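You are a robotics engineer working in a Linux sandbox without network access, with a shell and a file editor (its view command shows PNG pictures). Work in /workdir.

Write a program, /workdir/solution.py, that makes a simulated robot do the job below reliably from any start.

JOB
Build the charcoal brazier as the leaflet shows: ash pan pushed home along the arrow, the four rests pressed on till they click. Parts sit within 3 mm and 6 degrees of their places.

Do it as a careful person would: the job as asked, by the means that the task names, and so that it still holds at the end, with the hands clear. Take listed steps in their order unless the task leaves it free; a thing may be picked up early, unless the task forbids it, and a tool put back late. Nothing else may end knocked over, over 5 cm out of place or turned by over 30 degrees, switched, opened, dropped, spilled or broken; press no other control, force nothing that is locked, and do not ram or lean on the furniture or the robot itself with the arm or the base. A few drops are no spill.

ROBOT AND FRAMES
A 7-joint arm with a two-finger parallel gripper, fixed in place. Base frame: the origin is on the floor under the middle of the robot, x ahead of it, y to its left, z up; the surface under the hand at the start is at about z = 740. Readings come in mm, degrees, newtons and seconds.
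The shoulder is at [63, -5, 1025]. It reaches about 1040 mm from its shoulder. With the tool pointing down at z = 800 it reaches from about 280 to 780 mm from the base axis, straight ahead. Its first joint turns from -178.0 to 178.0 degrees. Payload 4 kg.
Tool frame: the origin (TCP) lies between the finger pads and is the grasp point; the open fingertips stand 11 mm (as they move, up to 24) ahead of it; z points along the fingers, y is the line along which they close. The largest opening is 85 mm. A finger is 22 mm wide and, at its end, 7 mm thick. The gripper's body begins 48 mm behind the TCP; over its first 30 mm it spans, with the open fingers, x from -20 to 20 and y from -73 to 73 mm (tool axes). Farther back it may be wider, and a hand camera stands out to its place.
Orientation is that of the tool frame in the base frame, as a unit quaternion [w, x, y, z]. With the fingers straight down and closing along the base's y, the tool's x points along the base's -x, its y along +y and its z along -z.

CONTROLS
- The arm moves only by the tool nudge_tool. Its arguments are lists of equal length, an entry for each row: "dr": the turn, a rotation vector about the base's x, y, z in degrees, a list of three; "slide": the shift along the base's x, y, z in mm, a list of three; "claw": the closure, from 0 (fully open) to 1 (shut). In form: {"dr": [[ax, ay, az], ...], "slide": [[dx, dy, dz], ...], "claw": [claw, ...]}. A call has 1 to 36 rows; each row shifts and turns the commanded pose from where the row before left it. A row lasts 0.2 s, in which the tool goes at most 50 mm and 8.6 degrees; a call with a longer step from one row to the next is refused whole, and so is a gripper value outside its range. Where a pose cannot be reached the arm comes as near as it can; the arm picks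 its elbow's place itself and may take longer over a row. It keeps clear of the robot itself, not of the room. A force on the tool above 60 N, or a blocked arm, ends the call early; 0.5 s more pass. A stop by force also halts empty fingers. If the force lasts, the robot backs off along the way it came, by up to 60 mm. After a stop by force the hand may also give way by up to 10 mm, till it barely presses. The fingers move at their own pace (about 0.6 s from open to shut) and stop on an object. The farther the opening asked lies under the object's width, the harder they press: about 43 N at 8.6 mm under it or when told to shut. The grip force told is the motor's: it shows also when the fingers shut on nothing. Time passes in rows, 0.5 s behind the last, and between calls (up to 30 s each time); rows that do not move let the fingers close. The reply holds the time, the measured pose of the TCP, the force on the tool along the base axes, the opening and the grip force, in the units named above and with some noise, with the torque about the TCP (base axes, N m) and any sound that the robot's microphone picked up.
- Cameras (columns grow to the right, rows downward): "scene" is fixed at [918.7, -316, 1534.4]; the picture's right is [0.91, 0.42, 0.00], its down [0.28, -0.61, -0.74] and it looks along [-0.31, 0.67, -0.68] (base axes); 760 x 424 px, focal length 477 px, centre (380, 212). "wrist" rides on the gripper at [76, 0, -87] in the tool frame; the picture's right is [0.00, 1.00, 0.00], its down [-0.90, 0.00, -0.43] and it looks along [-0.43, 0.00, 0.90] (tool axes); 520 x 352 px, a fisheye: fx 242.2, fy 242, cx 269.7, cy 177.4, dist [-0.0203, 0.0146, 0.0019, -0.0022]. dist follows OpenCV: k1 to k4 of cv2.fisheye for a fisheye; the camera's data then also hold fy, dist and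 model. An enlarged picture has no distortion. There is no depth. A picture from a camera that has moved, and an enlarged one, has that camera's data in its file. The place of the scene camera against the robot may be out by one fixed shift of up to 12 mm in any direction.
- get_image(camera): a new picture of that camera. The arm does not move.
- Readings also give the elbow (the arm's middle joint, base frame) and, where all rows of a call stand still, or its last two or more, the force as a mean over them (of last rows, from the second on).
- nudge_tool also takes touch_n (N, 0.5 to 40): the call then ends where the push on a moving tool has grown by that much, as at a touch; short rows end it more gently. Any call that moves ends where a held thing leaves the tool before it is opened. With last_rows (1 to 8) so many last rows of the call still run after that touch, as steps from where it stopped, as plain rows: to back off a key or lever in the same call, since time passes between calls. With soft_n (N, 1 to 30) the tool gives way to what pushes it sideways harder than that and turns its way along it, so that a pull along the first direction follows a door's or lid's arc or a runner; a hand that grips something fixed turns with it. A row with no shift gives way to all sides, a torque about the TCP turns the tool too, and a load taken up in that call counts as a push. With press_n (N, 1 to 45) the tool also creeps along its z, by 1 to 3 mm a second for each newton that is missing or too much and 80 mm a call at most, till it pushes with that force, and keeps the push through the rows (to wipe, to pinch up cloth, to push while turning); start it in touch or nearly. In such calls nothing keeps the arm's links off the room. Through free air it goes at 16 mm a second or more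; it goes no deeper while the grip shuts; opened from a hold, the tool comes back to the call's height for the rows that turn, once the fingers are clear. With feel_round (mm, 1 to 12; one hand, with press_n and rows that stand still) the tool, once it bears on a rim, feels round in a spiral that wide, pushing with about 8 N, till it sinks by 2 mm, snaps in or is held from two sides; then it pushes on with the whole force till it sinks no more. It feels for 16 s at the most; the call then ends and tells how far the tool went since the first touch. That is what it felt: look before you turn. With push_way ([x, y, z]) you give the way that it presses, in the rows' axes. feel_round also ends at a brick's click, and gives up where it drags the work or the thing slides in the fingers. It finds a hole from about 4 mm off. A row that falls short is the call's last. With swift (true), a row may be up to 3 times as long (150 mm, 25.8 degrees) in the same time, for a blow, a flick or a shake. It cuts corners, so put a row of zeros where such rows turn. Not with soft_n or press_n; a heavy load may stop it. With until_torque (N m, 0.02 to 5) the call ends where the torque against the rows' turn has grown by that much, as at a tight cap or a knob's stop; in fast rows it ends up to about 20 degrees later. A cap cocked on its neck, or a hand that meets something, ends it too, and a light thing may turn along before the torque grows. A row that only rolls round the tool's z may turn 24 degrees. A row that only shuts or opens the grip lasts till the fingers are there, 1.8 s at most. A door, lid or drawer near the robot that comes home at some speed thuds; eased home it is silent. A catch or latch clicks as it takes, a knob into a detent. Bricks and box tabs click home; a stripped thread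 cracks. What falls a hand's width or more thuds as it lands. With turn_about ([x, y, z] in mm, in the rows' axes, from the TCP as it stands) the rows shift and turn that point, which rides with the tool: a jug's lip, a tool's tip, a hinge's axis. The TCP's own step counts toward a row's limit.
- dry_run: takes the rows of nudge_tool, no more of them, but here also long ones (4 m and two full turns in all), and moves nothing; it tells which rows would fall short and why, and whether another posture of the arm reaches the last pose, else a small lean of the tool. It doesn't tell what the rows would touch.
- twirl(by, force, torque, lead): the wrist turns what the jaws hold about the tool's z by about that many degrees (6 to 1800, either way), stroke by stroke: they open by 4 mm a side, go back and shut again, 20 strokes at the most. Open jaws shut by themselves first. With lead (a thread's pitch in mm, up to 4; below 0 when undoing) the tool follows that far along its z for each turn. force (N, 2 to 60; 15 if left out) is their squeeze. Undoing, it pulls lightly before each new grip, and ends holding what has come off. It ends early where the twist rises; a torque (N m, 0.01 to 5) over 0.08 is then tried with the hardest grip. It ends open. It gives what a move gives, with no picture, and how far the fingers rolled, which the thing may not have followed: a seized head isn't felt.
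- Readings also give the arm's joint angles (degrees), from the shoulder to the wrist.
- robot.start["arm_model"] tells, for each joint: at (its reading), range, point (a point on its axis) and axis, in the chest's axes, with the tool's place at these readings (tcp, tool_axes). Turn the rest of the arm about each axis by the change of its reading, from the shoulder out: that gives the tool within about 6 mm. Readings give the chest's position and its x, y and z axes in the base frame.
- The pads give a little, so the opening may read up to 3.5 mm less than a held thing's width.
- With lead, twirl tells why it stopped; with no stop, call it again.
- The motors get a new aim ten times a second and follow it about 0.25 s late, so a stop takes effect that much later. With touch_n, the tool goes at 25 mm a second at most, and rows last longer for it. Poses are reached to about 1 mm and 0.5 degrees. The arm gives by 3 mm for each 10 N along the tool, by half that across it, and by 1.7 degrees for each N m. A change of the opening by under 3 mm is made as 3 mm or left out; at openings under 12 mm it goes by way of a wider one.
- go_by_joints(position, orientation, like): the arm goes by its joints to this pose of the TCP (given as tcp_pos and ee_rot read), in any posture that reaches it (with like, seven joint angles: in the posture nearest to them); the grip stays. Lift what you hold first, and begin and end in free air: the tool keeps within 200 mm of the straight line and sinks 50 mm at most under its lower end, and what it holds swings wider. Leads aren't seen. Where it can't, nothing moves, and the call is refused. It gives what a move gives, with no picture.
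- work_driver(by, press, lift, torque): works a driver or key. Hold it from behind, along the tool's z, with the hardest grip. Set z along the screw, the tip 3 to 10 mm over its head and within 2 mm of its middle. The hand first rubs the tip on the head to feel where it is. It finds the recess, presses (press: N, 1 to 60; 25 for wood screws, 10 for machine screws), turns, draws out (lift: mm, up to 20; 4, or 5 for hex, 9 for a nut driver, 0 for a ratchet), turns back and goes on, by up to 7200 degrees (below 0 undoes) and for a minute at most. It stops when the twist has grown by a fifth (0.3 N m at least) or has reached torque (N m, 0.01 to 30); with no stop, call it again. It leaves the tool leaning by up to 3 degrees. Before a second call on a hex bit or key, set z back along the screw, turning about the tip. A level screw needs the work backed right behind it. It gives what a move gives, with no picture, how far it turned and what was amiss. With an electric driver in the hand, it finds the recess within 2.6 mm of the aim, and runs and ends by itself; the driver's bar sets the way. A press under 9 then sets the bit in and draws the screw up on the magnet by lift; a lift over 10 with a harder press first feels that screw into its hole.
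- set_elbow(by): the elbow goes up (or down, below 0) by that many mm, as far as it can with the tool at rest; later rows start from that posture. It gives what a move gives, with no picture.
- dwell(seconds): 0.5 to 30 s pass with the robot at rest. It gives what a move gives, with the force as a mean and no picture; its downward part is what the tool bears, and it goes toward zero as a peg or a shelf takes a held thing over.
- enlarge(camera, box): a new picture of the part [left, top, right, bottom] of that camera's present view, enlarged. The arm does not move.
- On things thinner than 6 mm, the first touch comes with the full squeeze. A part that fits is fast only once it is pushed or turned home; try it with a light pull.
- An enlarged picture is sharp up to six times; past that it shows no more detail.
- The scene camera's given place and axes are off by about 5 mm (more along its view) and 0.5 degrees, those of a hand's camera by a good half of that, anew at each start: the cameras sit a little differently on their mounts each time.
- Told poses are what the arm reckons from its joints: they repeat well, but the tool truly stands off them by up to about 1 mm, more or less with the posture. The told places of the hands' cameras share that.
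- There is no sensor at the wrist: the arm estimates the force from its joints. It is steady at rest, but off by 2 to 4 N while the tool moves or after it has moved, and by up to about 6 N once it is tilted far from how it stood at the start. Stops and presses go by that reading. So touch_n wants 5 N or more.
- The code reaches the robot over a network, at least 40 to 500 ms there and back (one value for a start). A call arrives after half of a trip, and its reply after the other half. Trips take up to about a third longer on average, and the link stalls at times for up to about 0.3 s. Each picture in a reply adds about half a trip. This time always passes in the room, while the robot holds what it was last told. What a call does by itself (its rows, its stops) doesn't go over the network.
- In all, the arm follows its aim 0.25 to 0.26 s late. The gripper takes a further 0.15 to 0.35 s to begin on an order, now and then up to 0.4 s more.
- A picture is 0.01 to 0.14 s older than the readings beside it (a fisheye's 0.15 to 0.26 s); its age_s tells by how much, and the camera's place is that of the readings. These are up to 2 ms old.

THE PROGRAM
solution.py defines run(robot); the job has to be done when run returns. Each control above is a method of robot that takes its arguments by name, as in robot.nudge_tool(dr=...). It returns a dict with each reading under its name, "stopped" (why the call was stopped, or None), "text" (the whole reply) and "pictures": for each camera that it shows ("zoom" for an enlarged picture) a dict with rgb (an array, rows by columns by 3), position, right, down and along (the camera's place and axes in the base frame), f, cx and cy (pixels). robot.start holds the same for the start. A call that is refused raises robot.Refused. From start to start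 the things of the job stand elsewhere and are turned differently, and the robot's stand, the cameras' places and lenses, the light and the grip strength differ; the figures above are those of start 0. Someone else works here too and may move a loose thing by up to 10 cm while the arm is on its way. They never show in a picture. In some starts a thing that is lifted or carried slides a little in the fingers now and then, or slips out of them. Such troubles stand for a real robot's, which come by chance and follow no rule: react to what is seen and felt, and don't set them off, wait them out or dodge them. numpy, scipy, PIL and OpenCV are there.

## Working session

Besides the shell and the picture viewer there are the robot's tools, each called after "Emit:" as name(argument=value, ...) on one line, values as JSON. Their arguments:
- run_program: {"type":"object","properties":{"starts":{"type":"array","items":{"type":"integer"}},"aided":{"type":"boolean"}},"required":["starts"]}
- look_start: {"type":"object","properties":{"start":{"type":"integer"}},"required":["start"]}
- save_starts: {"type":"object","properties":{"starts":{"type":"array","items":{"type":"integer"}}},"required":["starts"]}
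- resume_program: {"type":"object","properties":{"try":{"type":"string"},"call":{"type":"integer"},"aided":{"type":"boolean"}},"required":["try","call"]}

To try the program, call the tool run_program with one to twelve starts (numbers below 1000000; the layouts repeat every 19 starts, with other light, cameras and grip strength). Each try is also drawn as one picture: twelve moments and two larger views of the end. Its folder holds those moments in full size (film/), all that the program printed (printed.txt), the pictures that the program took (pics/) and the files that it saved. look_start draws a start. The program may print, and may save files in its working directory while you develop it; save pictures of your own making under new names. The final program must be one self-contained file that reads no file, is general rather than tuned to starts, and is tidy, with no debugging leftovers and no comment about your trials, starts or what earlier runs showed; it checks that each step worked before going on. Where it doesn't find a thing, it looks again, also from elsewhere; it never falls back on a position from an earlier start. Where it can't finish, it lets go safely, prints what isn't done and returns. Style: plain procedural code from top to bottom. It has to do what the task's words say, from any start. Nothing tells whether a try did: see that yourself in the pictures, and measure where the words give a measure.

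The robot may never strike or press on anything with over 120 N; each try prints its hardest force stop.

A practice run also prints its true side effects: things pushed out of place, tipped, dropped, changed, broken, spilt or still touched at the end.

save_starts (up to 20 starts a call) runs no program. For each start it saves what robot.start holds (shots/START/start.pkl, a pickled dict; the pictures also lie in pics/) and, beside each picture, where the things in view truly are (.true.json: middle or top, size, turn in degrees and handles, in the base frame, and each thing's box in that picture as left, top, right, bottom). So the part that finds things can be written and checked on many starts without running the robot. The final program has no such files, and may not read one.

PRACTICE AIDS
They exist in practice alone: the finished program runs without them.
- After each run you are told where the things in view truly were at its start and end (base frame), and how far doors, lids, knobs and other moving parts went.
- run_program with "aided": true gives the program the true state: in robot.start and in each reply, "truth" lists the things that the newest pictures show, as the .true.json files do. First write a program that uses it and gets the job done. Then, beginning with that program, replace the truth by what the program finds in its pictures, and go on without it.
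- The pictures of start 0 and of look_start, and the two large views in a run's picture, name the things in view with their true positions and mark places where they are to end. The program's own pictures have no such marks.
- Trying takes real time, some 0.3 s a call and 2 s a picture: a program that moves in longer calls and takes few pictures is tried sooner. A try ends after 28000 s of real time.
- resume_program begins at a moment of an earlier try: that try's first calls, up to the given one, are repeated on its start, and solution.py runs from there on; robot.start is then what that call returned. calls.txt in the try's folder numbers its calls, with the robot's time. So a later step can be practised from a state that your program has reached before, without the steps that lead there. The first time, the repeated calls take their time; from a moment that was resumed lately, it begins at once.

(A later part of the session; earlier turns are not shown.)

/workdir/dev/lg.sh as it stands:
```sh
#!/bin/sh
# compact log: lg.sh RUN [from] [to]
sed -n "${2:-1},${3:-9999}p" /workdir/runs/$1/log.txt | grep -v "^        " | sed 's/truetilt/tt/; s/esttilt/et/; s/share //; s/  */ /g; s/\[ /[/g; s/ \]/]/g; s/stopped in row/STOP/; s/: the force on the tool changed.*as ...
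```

```bash
cd /workdir; for n in 39 41 43; do echo "#### $n"; dev/lg.sh 018_start$n | awk '/======== griddle/{p=1} p' | grep -v "confirm rest\|feel short" | cut -c1-160 | head -24; done; echo; echo "#### 44";  dev/lg.sh 018_start44 | awk '/======== rest/{p=1} p' | grep "find_pin\|sits\|snap\|sank\|!!\|False\|press" | head -14; echo "#### 45"; dev/lg.sh 018_start45 | awk '/======== grate/{p=1} p' | head -12;
```

```text
#### 39
 574 install ======== griddle #382
 578 confirm griddle True pic78 [0.68] err [-0.7 0.2 -0.4] yaw -0.7 tt 0 et 0.0
 586 spot griddle True pic79 [0.83, 0.83] err [-0.4 0.6 -0.4] yaw -0.5 tt 0 et 0.0
 588 #392 rows 9 tcp [753.5 223. 780.] F [-0.1 -0.6 0.7] gap 26.2 touch 13.0 
 591 grasp griddle True gap 6.1 lean 12 j7 14
 594 gauge pic80 [0.22, 0.29] moved [0. -0. -0. 0. -0. -0.] err [12.3 1.1 14.2] yaw 7.3 tt 9 et 0.3 TRUEoff [-14.3 -5.4 11.]
 594 !! install #396 the griddle has slid too far in the fingers
 594 recover #396
 594 set_down #396
 600 #400 rows 7 tcp [753.9 223.2 789.5] F [-1.1 -1.2 -1.] gap 6.5 touch 13.0 STOP 7 touch much a 
 607 install ======== griddle #403
 610 confirm griddle False pic81 [0.44] err [13.6 6.6 -0.4] yaw 4.5 tt 0 et 0.0
 610 spot griddle True pic81 [0.66] err [-0.4 -0. -0.4] yaw -0.3 tt 0 et 0.0
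 616 spot griddle True pic82 [0.79, 0.79] err [-0.7 0.3 -0.4] yaw -0.5 tt 0 et 0.0
 618 #413 rows 9 tcp [746.6 219.2 778.9] F [0.4 -2.5 -0.4] gap 25.8 touch 13.0 
 621 grasp griddle True gap 6.1 lean 12 j7 10
 623 gauge pic83 [0.26, 0.3] moved [0. -0. -0. 0. -0. -0.] err [14.3 -0.3 14.9] yaw 7.5 tt 9 et 0.3 TRUEoff [-16. -6.7 11.1]
 623 !! install #417 the griddle has slid too far in the fingers
 623 recover #417
 623 set_down #417
 629 #421 rows 7 tcp [747.9 219.4 788.5] F [-4.1 -2.5 8.9] gap 6.8 touch 13.0 
 636 install ======== griddle #424
 639 confirm griddle False pic84 [0.42] err [18.3 5.3 -0.4] yaw 6.5 tt 0 et 0.0
 639 spot griddle True pic84 [0.7] err [-0.2 -0.1 -0.3] yaw 2.3 tt 0 et 0.0
#### 41
 731 install ======== griddle #401
 736 confirm frame True pic81 [0.77] err [1.4 1.1 -2.] yaw -1.0 tt 0 et 0.0
 736 confirm griddle True pic81 [0.73] err [-0.4 -0.3 -0.3] yaw -0.7 tt 0 et 0.0
 746 spot griddle True pic82 [0.81, 0.82] err [-0.4 -0.4 -0.4] yaw -0.8 tt 0 et 0.0
 748 #411 rows 9 tcp [666.4 195.2 776.8] F [0.7 -1.4 0.5] gap 25.9 touch 13.0 
 752 grasp griddle True gap 5.9 lean 0 j7 98
 755 gauge pic83 [0.74, 0.73] moved [-0.3 0.6 -0.6 1. -0. -0.4] err [-0.1 -0.4 -0.5] yaw -0.4 tt 2 et 1.4 TRUEoff [0.6 0.3 0.5]
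 755 line_up #415
 764 confirm frame True pic84 [0.74] err [0.3 1.2 -2.] yaw -0.7 tt 0 et 0.0
 768 gauge pic85 [0.8, 0.8] moved [-0. 0.8 0.5 1.3 -0.4 -1.2] err [0.2 -0.5 -1.4] yaw -0.2 tt 1 et 0.6 TRUEoff [2.2 -0.5 1.2]
 771 #425 rows 6 tcp [468.1 419.8 911.6] F [1.4 -1.7 0.8] gap 5.9 touch 13.0 
 782 confirm frame True pic86 [0.69] err [-0.3 0.3 -2.] yaw -0.8 tt 0 et 0.0
 782 sits True pic86 [0.88] off [0. 0.9 0.4 0.1 0.6 0.4] | err [0.3 -0.9 0.] yaw -0.4 tt 0 et 0.6
 782 recover #430
 782 END
#### 43
 654 install ======== griddle #444
 658 confirm griddle True pic90 [0.72] err [1.2 0.4 -0.4] yaw 0.0 tt 0 et 0.0
 665 spot griddle True pic91 [0.77, 0.76] err [1.3 1.1 -0.3] yaw 0.3 tt 0 et 0.0
 666 #454 rows 8 tcp [559.7 -399.4 778.] F [-0.2 -1.1 2.4] gap 26.2 touch 13.0 
 670 grasp griddle True gap 6.1 lean 0 j7 -11
 670 #456 rows 3 tcp [559.7 -400.3 808.8] F [-0.1 -0.4 2.8] gap 0.0 touch None STOP 3: the held thing left the tool; the commande 
 671 !! move #456 the griddle has left the fingers
 671 recover #456
 674 install ======== griddle #458
 677 confirm griddle True pic92 [0.7] err [1.5 0.6 -0.3] yaw -0.4 tt 0 et 0.0
 684 spot griddle True pic93 [0.86, 0.86] err [1.6 0.6 -0.3] yaw 0.2 tt 0 et 0.0
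 686 #469 rows 9 tcp [562.6 -400.1 777.3] F [-0.2 -0.6 2.7] gap 25.8 touch 13.0 
 689 grasp griddle True gap 6.1 lean 0 j7 -9
 692 gauge pic94 [0.77, 0.78] moved [-0.9 -1.1 0.4 -1.6 0.3 -1.3] err [1.6 1.2 -0.8] yaw -0.8 tt 2 et 1.9 TRUEoff [-2. 1.8 2.1]
 692 line_up #473
 698 confirm frame True pic95 [0.66] err [-0.2 2.3 -2.] yaw 0.0 tt 0 et 0.0
 702 gauge pic96 [0.43, 0.76] moved [-6. -0.5 -0.1 -2.9 0.7 0.3] err [0.2 1.3 -1.6] yaw -3.7 tt 1 et 1.3 TRUEoff [-5.1 2. 2.9]
 704 #483 rows 6 tcp [666.5 -84.7 911.9] F [-1.5 0.7 4.3] gap 6.5 touch 13.0 
 712 confirm frame True pic97 [0.7] err [0.1 1.3 -2.] yaw 0.3 tt 0 et 0.0
 712 sits True pic97 [0.83] off [0.5 0.8 0.2 -0.1 0.4 4.1] | err [0.5 1.1 -0.2] yaw 0.5 tt 0 et 0.4
 712 recover #488
 712 END

#### 44
 557 find_pin pic59 0.91 off [0.1 -0.7]
 561 #294 rows 5 tcp [654.2 378. 879.8] F [2.5 1.2 1.5] gap 25.3 touch None STOP 5: it sank and bears again, or is held from t snap
 576 sits True pic60 [0.75] off [0.7 -0.2 0.7 0.2 -0. -0.] | err [-0.3 -0.3 -1.6] yaw -0.0 tt 0 et 0.2
 607 find_pin pic65 0.81 off [0.3 -0.6]
 611 #323 rows 5 tcp [532.8 462.9 880.6] F [-1.3 2.1 -1.5] gap 25.3 touch None STOP 5: it sank and bears again, or is held from t snap
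 628 sits True pic66 [0.86] off [0.8 -0.5 -0.1 -0.2 -0.2 0.] | err [-0.3 -0.2 -2.3] yaw -0.0 tt 0 et 0.3
 662 find_pin pic71 0.78 off [0.6 -1.1]
 692 sits False pic72 [0.31] off [0.7 7.6 0.1 -0.6 -0.2 -1.8] | err [0. 9.6 -3.2] yaw -0.0 tt 0 et 0.7
 697 confirm rest False pic73 [0.51] err [1.1 6.5 -3.2] yaw -0.0 tt 0 et 0.0
 697 !! grasp #362 the rest is not where it was left
 702 confirm rest False pic74 [0.44] err [1.1 6.5 -3.2] yaw -0.0 tt 0 et 0.0
 702 !! grasp #366 the rest is not where it was left
 706 confirm rest False pic75 [0.48] err [1.1 6.5 -3.2] yaw -0.0 tt 0 et 0.0
 706 !! grasp #370 the rest is not where it was left
#### 45
 348 install ======== grate #218
 354 confirm griddle True pic45 [0.8] err [0.9 0.8 -0.3] yaw -0.0 tt 0 et 0.0
 354 confirm grate True pic45 [0.97] err [0.1 0.9 0.] yaw 0.2 tt 0 et 0.0
 354 confirm rest True pic45 [0.84] err [0.3 0.1 -1.3] yaw -0.0 tt 0 et 0.0
 359 spot grate True pic46 [0.95, 0.96] err [0. 0.4 -0.] yaw 0.2 tt 0 et 0.0
 362 !! grasp #229 a pose was not reached
 362 recover #229
 362 install ======== grate #229
 365 confirm griddle True pic47 [0.8] err [0.8 0.4 -0.3] yaw 0.2 tt 0 et 0.0
 365 confirm grate True pic47 [0.96] err [-0.1 0.8 -0.] yaw 0.2 tt 0 et 0.0
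 365 confirm rest True pic47 [0.81] err [0.1 0.1 -1.3] yaw -0.0 tt 0 et 0.0
 369 spot grate True pic48 [0.94, 0.95] err [0.1 0.2 -0.] yaw 0.3 tt 0 et 0.0
```

```bash
cd /workdir; for n in 39 41 43 44 45; do echo "#### $n"; dev/lg.sh 018_start$n | grep -A4 "grasp frame\|grasp bowl.*gap 4[0-9]\|grasp griddle.*gap [45][0-9]" | grep -v "seek\|--\|install"| cut -c1-130;  dev/lg.sh 018_start$n | grep "shift \|False\|!!" | grep -v "lifts=False.*xx" | cut -c1-130 | uniq -f1 | head -14; done
```

```text
#### 39
 67 grasp frame True gap 20.1 lean 0 j7 21
 67 #36 rows 17 tcp [426.8 420.3 848.2] F [0.7 -7.4 0.2] gap 22.4 touch 28 
 78 spot frame True pic10 [0.87] err [0.3 0.4 -2.] yaw -0.3 tt 0 et 0.0
 293 grasp bowl True gap 44.1 lean 24 j7 34
 293 #202 rows 15 tcp [349.5 698.5 817.3] F [1.8 -2.5 -1.6] gap 44.1 touch 28 
 303 spot bowl True pic41 [0.81, 0.81] err [-0.8 -0.3 -0.] yaw -0.4 tt 0 et 0.0
 55 shift frame lifts=False 0mm 45deg blockers []
 280 shift bowl lifts=False 25mm 45deg blockers []
 594 !! install #396 the griddle has slid too far in the fingers
 610 confirm griddle False pic81 [0.44] err [13.6 6.6 -0.4] yaw 4.5 tt 0 et 0.0
 623 !! install #417 the griddle has slid too far in the fingers
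 639 confirm griddle False pic84 [0.42] err [18.3 5.3 -0.4] yaw 6.5 tt 0 et 0.0
 653 !! install #439 the griddle has slid too far in the fingers
 681 !! install #460 the griddle has slid too far in the fingers
 709 !! install #481 the griddle has slid too far in the fingers
 730 grasp griddle False gap 25.8 lean 12 j7 -9
 747 !! install #511 the griddle has slid too far in the fingers
 775 !! install #532 the griddle has slid too far in the fingers
 804 !! install #553 the griddle has slid too far in the fingers
#### 41
 78 grasp frame True gap 19.9 lean 0 j7 -6
 78 #36 rows 22 tcp [463.8 381.5 847.8] F [-6.3 -3.1 2.9] gap 22.8 touch 28 
 92 spot frame True pic10 [0.87] err [-0.9 -0.5 -2.] yaw -0.3 tt 0 et 0.0
 109 grasp frame True gap 19.9 lean 0 j7 34
 109 #54 rows 6 tcp [473.9 355.7 848.6] F [-1.9 2.1 2.4] gap 20.6 touch 28 
 119 spot frame True pic13 [0.89] err [0.1 -0.7 -2.] yaw -0.7 tt 0 et 0.0
 398 grasp bowl True gap 44.1 lean 12 j7 -8
 398 #220 rows 5 tcp [394.8 617.8 816.2] F [2.3 -1. -0.8] gap 44.1 touch 28 
 408 spot bowl True pic44 [0.88, 0.88] err [-0.2 -0.7 -0.] yaw -0.1 tt 0 et 0.0
 61 confirm rest False pic8 [0.46] err [7.5 0. -1.3] yaw -0.0 tt 0 et 0.0
 61 shift frame lifts=False 0mm 60deg blockers []
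 95 shift frame lifts=False 0mm 15deg blockers []
 382 shift bowl lifts=False 25mm 0deg blockers []
#### 43
 274 grasp bowl True gap 44.1 lean 24 j7 -14
 274 #184 rows 5 tcp [722.1 340.8 817.6] F [-0.4 -2. 2.2] gap 44.1 touch 28 
 282 spot bowl True pic38 [0.88, 0.88] err [0.4 1.3 -0.] yaw 0.3 tt 0 et 0.0
 262 shift bowl lifts=False 25mm 0deg blockers []
 359 sits False pic50 [0.97] off [-1.6 -2.8 -0.1 -0.1 -0. -0.1] | err [0.3 0.7 -1.1] yaw 0.6 tt 0 et 0.1
 437 sits False pic61 [0.78] off [-3.2 -0.4 0.3 0. -0.1 0.8] | err [0.2 1.3 -1.9] yaw -0.0 tt 0 et 0.1
 529 confirm rest False pic73 [0.52] err [8.5 0.5 -1.3] yaw -0.0 tt 0 et 0.0
 598 !! find_pin #409 the rest has slid too far in the fingers
 671 !! move #456 the griddle has left the fingers
#### 44
 158 grasp frame True gap 20.0 lean 0 j7 -11
 158 #60 rows 9 tcp [451.5 338.7 848.6] F [8.8 3.2 0.2] gap 22.1 touch 28 
 170 spot frame True pic14 [0.93] err [0.3 -0.2 -2.] yaw 0.2 tt 0 et 0.0
 63 shift frame lifts=False 50mm 30deg blockers ['rest']
 97 shift rest lifts=True 50mm 0deg blockers []
 133 shift frame lifts=False 50mm 30deg blockers []
 692 sits False pic72 [0.31] off [0.7 7.6 0.1 -0.6 -0.2 -1.8] | err [0. 9.6 -3.2] yaw -0.0 tt 0 et 0.7
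 697 confirm rest False pic73 [0.51] err [1.1 6.5 -3.2] yaw -0.0 tt 0 et 0.0
 697 !! grasp #362 the rest is not where it was left
 702 confirm rest False pic74 [0.44] err [1.1 6.5 -3.2] yaw -0.0 tt 0 et 0.0
 702 !! grasp #366 the rest is not where it was left
 706 confirm rest False pic75 [0.48] err [1.1 6.5 -3.2] yaw -0.0 tt 0 et 0.0
 706 !! grasp #370 the rest is not where it was left
 710 confirm rest False pic76 [0.32] err [1.1 6.5 -3.2] yaw -0.0 tt 0 et 0.0
 710 !! grasp #374 the rest is not where it was left
 714 confirm rest False pic77 [0.33] err [1.1 6.5 -3.2] yaw -0.0 tt 0 et 0.0
 714 !! grasp #378 the rest is not where it was left
#### 45
 69 grasp frame True gap 20.1 lean 0 j7 43
 69 #37 rows 10 tcp [484.9 258.4 848.4] F [4.4 3.9 1.6] gap 20.5 touch 28 
 79 spot frame True pic10 [0.92, 0.92] err [1.1 0.5 -2.] yaw 0.0 tt 0 et 0.0
 56 shift frame lifts=False 50mm 0deg blockers []
 362 !! grasp #229 a pose was not reached
 372 !! grasp #240 a pose was not reached
 381 !! grasp #251 a pose was not reached
 391 !! grasp #262 a pose was not reached
 401 !! grasp #273 a pose was not reached
 411 !! grasp #284 a pose was not reached
 422 !! grasp #295 a pose was not reached
 431 !! grasp #306 a pose was not reached
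```

```bash
cd /workdir; wc -l dev/p*.py; cat dev/p0*.py dev/p1*.py dev/p2*.py
```

```text
   37 dev/p0_head.py
  205 dev/p1_geom.py
  233 dev/p2_parts.py
  220 dev/p3_vision.py
  176 dev/p4_motion.py
  189 dev/p5_look.py
  129 dev/p6_plan.py
  303 dev/p7_job.py
 1492 total
"""Builds the charcoal brazier in the order of its leaflet.

The hand camera finds the parts by their edges and colours. Each part is looked at before it is
gripped, measured again in the fingers, lowered into its place with a force guard, and checked there.
Lengths are in mm and angles in degrees. A part's origin lies under its middle; the frame's arrow
points along its +y.
"""
from functools import lru_cache
from itertools import product
from types import SimpleNamespace

import cv2
import numpy as np
from scipy.spatial import ConvexHull
from scipy.spatial.transform import Rotation

TABLE = 740.0
SHOULDER = np.array([60.0, 0.0, 1025.0])
WRIST = 309.5       # from the TCP back to the wrist joint
UPPER_ARM, FOREARM = 421.0, 314.0
REACH = 715.0       # from the shoulder to the wrist joint
ROW_TIME = 0.2
GRID = 3.0          # cell of the top views that are searched for parts
WHOLE_TABLE = (520, 170), (740, 980)    # middle and half size of the area that is searched

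S = SimpleNamespace()   # what is known about the robot and the things on the table


class Thing(SimpleNamespace):
    """A thing on the table. No two are the same, even if they look it."""
    __eq__, __ne__, __hash__ = object.__eq__, object.__ne__, object.__hash__


class Trouble(Exception):
    """A step has not gone as planned."""


# ---------------------------------------------------------------- poses (4 x 4 matrices, mm and degrees)

def unit(v):
    v = np.asarray(v, float)
    return v / (np.linalg.norm(v, axis=-1, keepdims=True) + 1e-12)


def pose(p=(0, 0, 0), turn=(0, 0, 0)):
    T = np.eye(4)
    T[:3, :3] = Rotation.from_rotvec(np.asarray(turn, float), degrees=True).as_matrix()
    T[:3, 3] = p
    return T


def flat(x, y, z, yaw=0.0):
    return pose((x, y, z), (0, 0, yaw))


def from_axes(p, x, y, z):
    T = np.eye(4)
    T[:3] = np.column_stack([x, y, z, p])
    return T


def inv(T):
    return np.linalg.inv(T)


def put(T, p):
    return np.asarray(p, float) @ T[:3, :3].T + T[:3, 3]


def shifted(T, d):
    T = T.copy()
    T[:3, 3] += d
    return T


def raised(T, height):
    return shifted(T, (0, 0, height))


def turn_of(T):
    return Rotation.from_matrix(T[:3, :3]).as_rotvec(degrees=True)


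def yaw_of(T):
    return np.degrees(np.arctan2(T[1, 0] - T[0, 1], T[0, 0] + T[1, 1]))


def tilt_of(T):
    return np.degrees(np.arccos(np.clip(T[2, 2], -1, 1)))


def apart(A, B):
    """Distance and angle between two poses."""
    D = inv(A) @ B
    return np.linalg.norm(D[:3, 3]), np.linalg.norm(turn_of(D))


def wrap(a, period=360.0):
    return (a + period / 2) % period - period / 2


def heading(a):
    return np.array([np.cos(np.radians(a)), np.sin(np.radians(a)), 0.0])


def bearing(v):
    return np.degrees(np.arctan2(v[..., 1], v[..., 0]))


def ramp(v, zero, one):
    return np.clip((v - zero) / (one - zero), 0, 1)


# ---------------------------------------------------------------- shapes: edges to match, colours, convex solids

def box(xs, ys, zs):
    return np.array([(x, y, z) for x in xs for y in ys for z in zs], float)


def rect(xs, ys, z):
    return np.array([(xs[0], ys[0], z), (xs[1], ys[0], z), (xs[1], ys[1], z), (xs[0], ys[1], z)], float)


def square(half, z):
    return rect((-half, half), (-half, half), z)


def circle(centre, r, axis=2, n=16):
    a = np.arange(n) * 2 * np.pi / n
    return np.asarray(centre, float) + r * np.roll(np.c_[np.cos(a), np.sin(a), 0 * a], axis + 1, 1)


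def along(a, b, step):
    """Points spread evenly between a and b."""
    a, b = np.asarray(a, float), np.asarray(b, float)
    n = max(1, int(np.linalg.norm(b - a) / step + 0.4))
    return a + (b - a) * (np.arange(n)[:, None] + 0.5) / n


def around(corners, step):
    return np.vstack([along(a, b, step) for a, b in zip(corners, np.roll(corners, -1, 0))])


def shape():
    none = np.zeros((0, 3))
    return SimpleNamespace(points=none, ways=none, radii=np.zeros(0), paints=[], solids=[], hulls=[], skin=none)


def add_edge(m, points, ways, radius=0.0):
    m.points = np.vstack([m.points, points])
    m.ways = np.vstack([m.ways, np.broadcast_to(unit(ways), points.shape)])
    m.radii = np.r_[m.radii, np.broadcast_to(radius, len(points))]


def add_line(m, corners, step=4.0):
    for a, b in zip(corners, corners[1:]):
        add_edge(m, along(a, b, step), np.subtract(b, a))


def add_loop(m, corners, step=4.0):
    add_line(m, [*corners, corners[0]], step)


def add_ring(m, centre, r, axis=2, n=16):
    points = circle(centre, r, axis, n)
    add_edge(m, points, np.cross(np.eye(3)[axis], points - centre))


def add_skin(m, points):
    m.skin = np.vstack([m.skin, points])
    m.low, m.high = m.skin.min(0), m.skin.max(0)
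    m.bounds = box(*zip(m.low, m.high))


def add_solid(m, *corners):
    """Adds the corners' hull as planes, and points along its edges as the shape's skin."""
    corners = np.vstack(corners).astype(float)
    hull = ConvexHull(corners)
    m.solids.append(np.unique(hull.equations.round(4), axis=0))
    m.hulls.append(corners)
    skin = [corners]
    for face, (ends, others) in enumerate(zip(hull.simplices, hull.neighbors)):
        for k, other in enumerate(others):
            a, b = corners[np.delete(ends, k)]
            if other > face and np.linalg.norm(a - b) > 12 and hull.equations[face, :3] @ hull.equations[other, :3] < 0.99:
                skin.append(along(a, b, 10))
    add_skin(m, np.vstack(skin))


def add_rod(m, a, b, r, step=2.0):
    for side in (-r, r):
        add_edge(m, along(a, b, step), np.subtract(b, a), side)
    axis = int(np.argmax(abs(np.subtract(b, a))))
    add_solid(m, circle(a, r, axis, 8), circle(b, r, axis, 8))


def add_slab(m, xs, ys, zs, step=4.0):
    for z in zs:
        add_loop(m, rect(xs, ys, z), step)
    add_solid(m, box(xs, ys, zs))


def add_paint(m, what, weight, points):
    """Marks points that show a colour (or, for a number, an edge at that angle); a weight below 0 means they don't."""
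    m.paints.append((what, weight, np.asarray(points, float)))


def add_shape(m, part, T):
    add_edge(m, put(T, part.points), part.ways @ T[:3, :3].T, part.radii)
    m.solids += [planes @ inv(T) for planes in part.solids]
    m.hulls += [put(T, corners) for corners in part.hulls]
    add_skin(m, put(T, part.skin))


def hidden(points, eye, solids):
    """Which points have one of the solids between them and the eye."""
    out = np.zeros(len(points), bool)
    for planes in solids:
        a = points @ planes[:, :3].T + planes[:, 3] + 0.25
        b = planes[:, :3] @ eye + planes[:, 3] + 0.25
        t = a / np.where(abs(a - b) < 1e-9, 1e-9, a - b)
        enter = np.where(a > 0, t, 0).max(1)
        leave = np.where(b > 0, t, 1).min(1)
        out |= (enter < leave) & ~((a > 0) & (b > 0)).any(1)
    return out


def touching(a, A, b, B, margin):
    """Whether shape a at pose A and shape b at pose B come within about margin of each other."""
    pairs = (a, b, inv(B) @ A), (b, a, inv(A) @ B)
    for m, other, D in pairs:
        bounds = put(D, m.bounds)
        if (bounds.min(0) > other.high + margin).any() or (bounds.max(0) < other.low - margin).any():
            return False
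    for m, other, D in pairs:
        points = put(D, m.skin)
        points = points[((points > other.low - margin) & (points < other.high + margin)).all(1)]
        if len(points) and any(((points @ planes[:, :3].T + planes[:, 3]).max(1) < margin).any() for planes in other.solids):
            return True
    return False


# ---------------------------------------------------------------- the things of the job

QUARTERS = [flat(0, 0, 0, a) for a in (0, 90, 180, 270)]
LEANS = (0, 12, -12, 24, -24, 36, -36)
SLOTS = [flat(0, y, 8) for y in (-60, -20, 20, 60)]


def pin_shape():
    m = shape()
    add_rod(m, (0, 0, 110), (0, 0, 122), 3, 1.5)
    add_ring(m, (0, 0, 122.5), 3, 2, 12)
    add_ring(m, (0, 0, 126), 1.4, 2, 10)
    return m


def frame_shape():
    m = shape()
    add_slab(m, (-90, 90), (-90, 90), (12, 18), 5)
    add_loop(m, [(0, -23, 18), (21, -57, 18), (0, -46, 18), (-21, -57, 18)], 2.5)
    add_loop(m, rect((-51, 51), (50, 54), 30))
    for x in (-51.3, -45.3, 45.3, 51.3):
        add_line(m, [(x, -45, 24), (x, 48, 24)])
    for R in QUARTERS:
        add_shape(m, pin_shape(), R @ flat(75, 75, 0))
        add_solid(m, put(R, box((69, 81), (69, 81), (0, 102))), put(R, box((72, 78), (72, 78), (108,))))
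        add_solid(m, put(R, box((61, 69), (71, 79), (18, 108))))
        add_solid(m, put(R, box((71, 79), (61, 69), (18, 108))))
        for x, y in ((81, 69), (81, 81), (69, 81)):
            add_line(m, put(R, [(x, y, 25), (x, y, 100)]), 7)
    add_paint(m, "yellow", 0.5, [(0, -34, 18), (0, -40, 18), (-7, -43, 18), (7, -43, 18)])
    add_paint(m, "dark", 0.3, np.vstack([box((-28, 0, 28), (-10, 10, 30), (18,)), around(square(78, 18), 32)]))
    return m


def panel_shape():
    m = shape()
    for y in (-1, 1):
        add_line(m, [(-68, y, 4), (-68, y, 86), (-64, y, 90), (64, y, 90), (68, y, 86), (68, y, 4)], 3)
    for x, z in ((-68, 86), (-64, 90), (64, 90), (68, 86), (-68, 4), (68, 4)):
        add_line(m, [(x, -0.6, z), (x, 0.6, z)], 0.3)
    add_solid(m, box((-68, 68), (-1, 1), (4, 86)), box((-64, 64), (-1, 1), (0, 90)))
    return m


def rack_shape(full):
    m = shape()
    add_slab(m, (-78, 78), (-74.3, 74.3), (0, 28))
    for slot in SLOTS:
        for x, y, z in box((-74, 74), (-1.85, 1.85), (20,)):
            add_line(m, put(slot, [(x - 4, y, z), (x + 4, y, z)]), 2)
        if full:
            add_shape(m, panel_shape(), slot @ pose(turn=(-1.3 * np.sign(slot[1, 3]), 0, 0)))
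    add_paint(m, "wood", -0.3, box((-72, -40, 0, 40, 72), (-68, -40, 0, 40, 68), (28,)))
    add_paint(m, "dark", -0.3, box((-72, 72), (-68, -40, 0, 40, 68), (28,)))
    add_paint(m, "wood", 0.3, around(square(100, 0), 40))
    add_paint(m, "red", 0.4, box((-50, -20, 20, 50), (-62, 62), (78,)))
    return m


def pan_shape():
    m = shape()
    for z in (0, 24):
        add_line(m, [(-44, -48, z), (-44, 76.5, z), (44, 76.5, z), (44, -48, z)])
    add_solid(m, box((-44, 44), (-48, 76.5), (0, 24)))
    add_slab(m, (-53, 53), (-51.7, -49), (0, 35))
    for x in (-53, 53):
        add_line(m, [(x, -51.7, 0), (x, -51.7, 35)])
    add_rod(m, (0, -62, 19), (0, -74, 19), 12)
    add_ring(m, (0, -76.5, 19), 11, 1)
    add_paint(m, "pale", 0.4, box((-25, 0, 25), (-28, 0, 28, 56), (12,)))
    add_paint(m, "wood", -0.15, box((-5, 5), (-63, -70), (27,)))
    add_paint(m, "pale", -0.3, around(rect((-62, 62), (-64, 94), 12), 40))
    add_paint(m, 90, 0.2, box((-12, 12), (-62, -67, -72), (19,)))
    return m


def bowl_shape():
    m = shape()
    for half, z in ((88, 52), (88, 49), (62, 52), (31, 3)):
        add_loop(m, square(half, z))
    for R in QUARTERS:
        add_ring(m, put(R, (75, 75, 52)), 4.3, 2, 12)
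        add_solid(m, put(R, box((62, 88), (-88, 88), (49, 52))))
        add_solid(m, put(R, box((62, 65), (-62, 62), (49,))), put(R, box((39, 42), (-39, 39), (0,))))
    for R in QUARTERS[::2]:
        add_loop(m, put(R, rect((84, 88), (-22, 22), 70)), 2)
        add_solid(m, put(R, box((84, 88), (-22, 22), (52, 70))))
        for x, y, z in put(R, rect((84, 88), (-22, 22), 52)):
            add_line(m, [(x, y, z), (x, y, 70)], 3)
    add_paint(m, "dark", 0.4, np.vstack([around(square(76, 52), 30), around(square(50, 28), 33)]))
    add_paint(m, "dark", -0.3, around(square(108, 52), 36))
    return m


def grate_shape():
    m = shape()
    add_slab(m, (-38, 38), (-38, 38), (0, 6), 2.5)
    for k in range(-3, 3):
        add_loop(m, rect((11.7 * k + 3, 11.7 * k + 8.7), (-32, 32), 6), 7)
    add_rod(m, (0, 0, 8), (0, 0, 32), 8, 3)
    add_ring(m, (0, 0, 32), 8, 2, 40)
    add_paint(m, "wood", -0.3, box((-30, -10, 10, 30), (-30, -10, 10, 30), (6,)))
    add_paint(m, "wood", 0.3, around(square(52, 0), 26))
    return m


def rest_shape():
    m = shape()
    for r, z, n in ((13, 0, 32), (12.9, 21.3, 40), (4.9, 21.3, 14), (5, 27.6, 16), (2.3, 30.7, 8)):
        add_ring(m, (0, 0, z), r, 2, n)
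    add_rod(m, (0, 0, 0), (0, 0, 21.2), 12.9, 4)
    add_rod(m, (0, 0, 21.3), (0, 0, 27.5), 4.9, 3)
    add_paint(m, "yellow", 1.5, circle((0, 0, 22), 7, 2, 12))
    add_paint(m, "yellow", -1.5, circle((0, 0, 22), 18, 2, 16))
    add_paint(m, "wood", 0.3, circle((0, 0, 0), 32, 2, 16))
    return m


def griddle_shape():
    m = shape()
    for r, z in ((99, 0), (99, 12), (97, 12)):
        add_ring(m, (0, 0, z), r, 2, 80)
    add_solid(m, circle((0, 0, 0), 99, 2, 32), circle((0, 0, 12), 99, 2, 32))
    for x in (-1, 1):
        add_rod(m, (97.3 * x, -17, 36.3), (97.3 * x, 17, 36.3), 3, 1.5)
        for y in (-22, 22):
            add_rod(m, (94.3 * x, y, 14), (96.7 * x, y, 31), 3)
    add_paint(m, "dark", 0.4, np.vstack([circle((0, 0, 6), r, 2, 12) for r in (20, 55, 85)]))
    add_paint(m, "dark", -0.3, circle((0, 0, 6), 116, 2, 20))
    add_paint(m, "pale", 0.2, box((-97.3, 97.3), (-15, -5, 5, 15), (36,)))
    return m


def leaflet_shape():
    m = shape()
    add_loop(m, [(-210, -96, 2), (210, -96, 2), (210, 38, 265), (-210, 38, 265)], 8)
    add_solid(m, box((-210, 210), (-96, 96), (0,)), box((-210, 210), (38,), (265,)))
    slope = [(0, -96 + 0.506 * z, z) for z in (12, 48, 96, 144)]
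    add_paint(m, "pale", 0.5, [np.add(p, (x, 0, 0)) for p in slope for x in (-202, -120, -40, 40, 120, 202)])
    add_paint(m, "pale", -0.3, [np.add(p, (x, 0, 0)) for p in slope[:3] for x in (-220, 220)])
    add_paint(m, "wood", 0.3, along((-210, -108, 0), (210, -108, 0), 40))
    return m


@lru_cache(None)
def finger_shape(gap):
    """The fingers and their links in the tool's axes, for an opening in whole mm."""
    m = shape()
    g, tip = gap / 2, fingertip(gap)
    for s in (-1, 1):
        add_solid(m, box((-11, 11), (s * g, s * (g + 7)), (tip - 38, tip)))
        add_solid(m, box((-8, 8), (s * (g + 7), s * (g + 12)), (tip - 6,)),
                  box((-13.5, 13.5), (s * (g + 1), s * (g + 24)), (tip - 38, tip - 54)))
        add_solid(m, box((-19.5, 19.5), (s * g, s * (g + 18)), (tip - 46,)), box((-19.5, 19.5), (s * 6, s * 22), (-85,)))
        add_solid(m, box((-13.5, 13.5), (s * (g + 12), s * (g + 30)), (tip - 40, tip - 54)),
                  box((-13.5, 13.5), (s * 52, s * (68 + gap / 12)), (-62, -85)))
    add_solid(m, box((-20, 20), (-30, 30), (-48, -80)))
    return m


@lru_cache(None)
def hand_shape(gap):
    """The fingers with the gripper's body, the camera and the wrist."""
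    m = shape()
    add_shape(m, finger_shape(gap), np.eye(4))
    add_solid(m, box((-38, 38), (-42, 42), (-78, -150)))
    add_solid(m, box((64, 96), (-14, 14), (-80, -115)))
    add_solid(m, box((30, 75), (-48, 48), (-140, -180)))
    add_solid(m, circle((0, 0, -150), 48, 2, 8), circle((0, 0, -WRIST - 50), 48, 2, 8))
    return m


def fingertip(gap):
    """How far the fingertips stand ahead of the TCP."""
    return 24 - 13 * (min(gap, 85) / 85) ** 2.2


PIN = pin_shape()
SHAPES = {"frame": frame_shape(), "rack": rack_shape(False), "wall": panel_shape(), "front": panel_shape(),
          "pan": pan_shape(), "bowl": bowl_shape(), "grate": grate_shape(), "rest": rest_shape(),
          "griddle": griddle_shape(), "leaflet": leaflet_shape()}
# The least turn after which a thing looks the same (0: any turn).
PERIOD = {"frame": 360, "rack": 180, "wall": 180, "front": 180, "pan": 360, "bowl": 180, "grate": 180,
          "rest": 0, "griddle": 180, "leaflet": 360}
# What it takes to believe in a thing: the score of its search, and the share of its edges that show.
LEAST_SCORE = {"frame": 0.3, "rack": 0.4, "pan": 0.7, "bowl": 0.6, "grate": 0.7, "rest": 0.9, "griddle": 0.7, "leaflet": 0.7}
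LEAST_SHARE = {"frame": 0.35, "rack": 0.25, "wall": 0.25, "front": 0.25, "pan": 0.35, "bowl": 0.35, "grate": 0.35,
               "rest": 0.45, "griddle": 0.35, "leaflet": 0.1}

# The leaflet's steps: each part with its place on the frame.
STEPS = [("wall", flat(0, 75, 18)), ("wall", flat(-75, 0, 18, 90)), ("wall", flat(75, 0, 18, 90)),
         ("front", flat(0, -75, 18)), ("pan", flat(0, -27, 18)), ("bowl", flat(0, 0, 60)), ("grate", flat(0, 0, 63)),
         *[("rest", R @ flat(75, 75, 112)) for R in QUARTERS], ("griddle", flat(0, 0, 134))]
# The pan is carried from the first of these places to the last, and pushed from there by its knob.
PAN_WAY = [flat(0, y, 21) for y in (-162, -120, -79)]


def tool_at(p, yaw, lean=0.0):
    """Tool pose with the camera's side towards yaw and the fingers down, leaning towards that side."""
    return flat(*p, yaw) @ pose(turn=(0, -lean, 0)) @ np.diag([1.0, -1.0, -1.0, 1.0])


def pinches(p, floor, yaws, width, opening, copies=QUARTERS[:1], leans=LEANS, lifts=True, roll=0.0, cost=0.0):
    """Grips round the point p of a part, with the fingertips no lower than floor."""
    grips = []
    for R, yaw, lean in product(copies, yaws, leans):
        cos, sin, _ = heading(abs(lean))
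        depth = (p[2] - floor - 11 * sin) / cos - fingertip(width)
        T = R @ pose(p, (0, roll, 0)) @ tool_at((0, 0, 0), yaw, lean) @ pose((0, 0, depth))
        grips.append(SimpleNamespace(pose=T, width=width, opening=opening, lean=abs(lean), lifts=lifts,
                                     cost=cost + (lean / 16) ** 2 + 0.4 * (lean < 0)))
    return grips


ANY_WAY = range(0, 360, 30)
GRIPS = {"frame": pinches((75, 71, 97), 85, (0, 180), 20, 44, QUARTERS, lifts=False)
                  + pinches((71, 75, 97), 85, (90, 270), 20, 44, QUARTERS, lifts=False),
         "wall": pinches((0, 0, 75), 60, (0, 180), 2, 22),
         "front": pinches((0, 0, 75), 60, (0, 180), 2, 22),
         "pan": [grip for x in (42.7, -42.7)
                 for grip in pinches((x, -22, 16), 6.5, (90, 270), 3, 22, leans=(0, 8, -8, 16, -16, 26, -26))],
         "bowl": pinches((86, 0, 62), 54, (90, 270), 4, 24, QUARTERS[::2])
                 + pinches((86, 0, 62), 54, (0, 180), 44, 62, QUARTERS[::2], (*LEANS, 46, -46), False),
         "grate": pinches((0, 0, 20), 9, ANY_WAY, 16, 38),
         "rest": pinches((0, 0, 13), 3.5, ANY_WAY, 26, 44) + pinches((0, 0, 15), 8, range(5, 360, 10), 26, 36, cost=2),
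         "griddle": pinches((95.4, 16, 27), 14.5, (90, 270), 6, 26, QUARTERS[::2], roll=6)
                    + pinches((95.4, -16, 27), 14.5, (90, 270), 6, 26, QUARTERS[::2], roll=6)
                    + pinches((95.4, 0, 27), 15, (0, 180), 50, 68, QUARTERS[::2], (*LEANS, 46, -46), False)}
# Poses of the shut fingers against the pan's knob.
PUSHES = [tool_at((0, -76.5, 17), 90 * side, lean * side) @ pose((-11 * side, 0, -24))
          for lean in (12, 24, 3) for side in (1, -1)]
```

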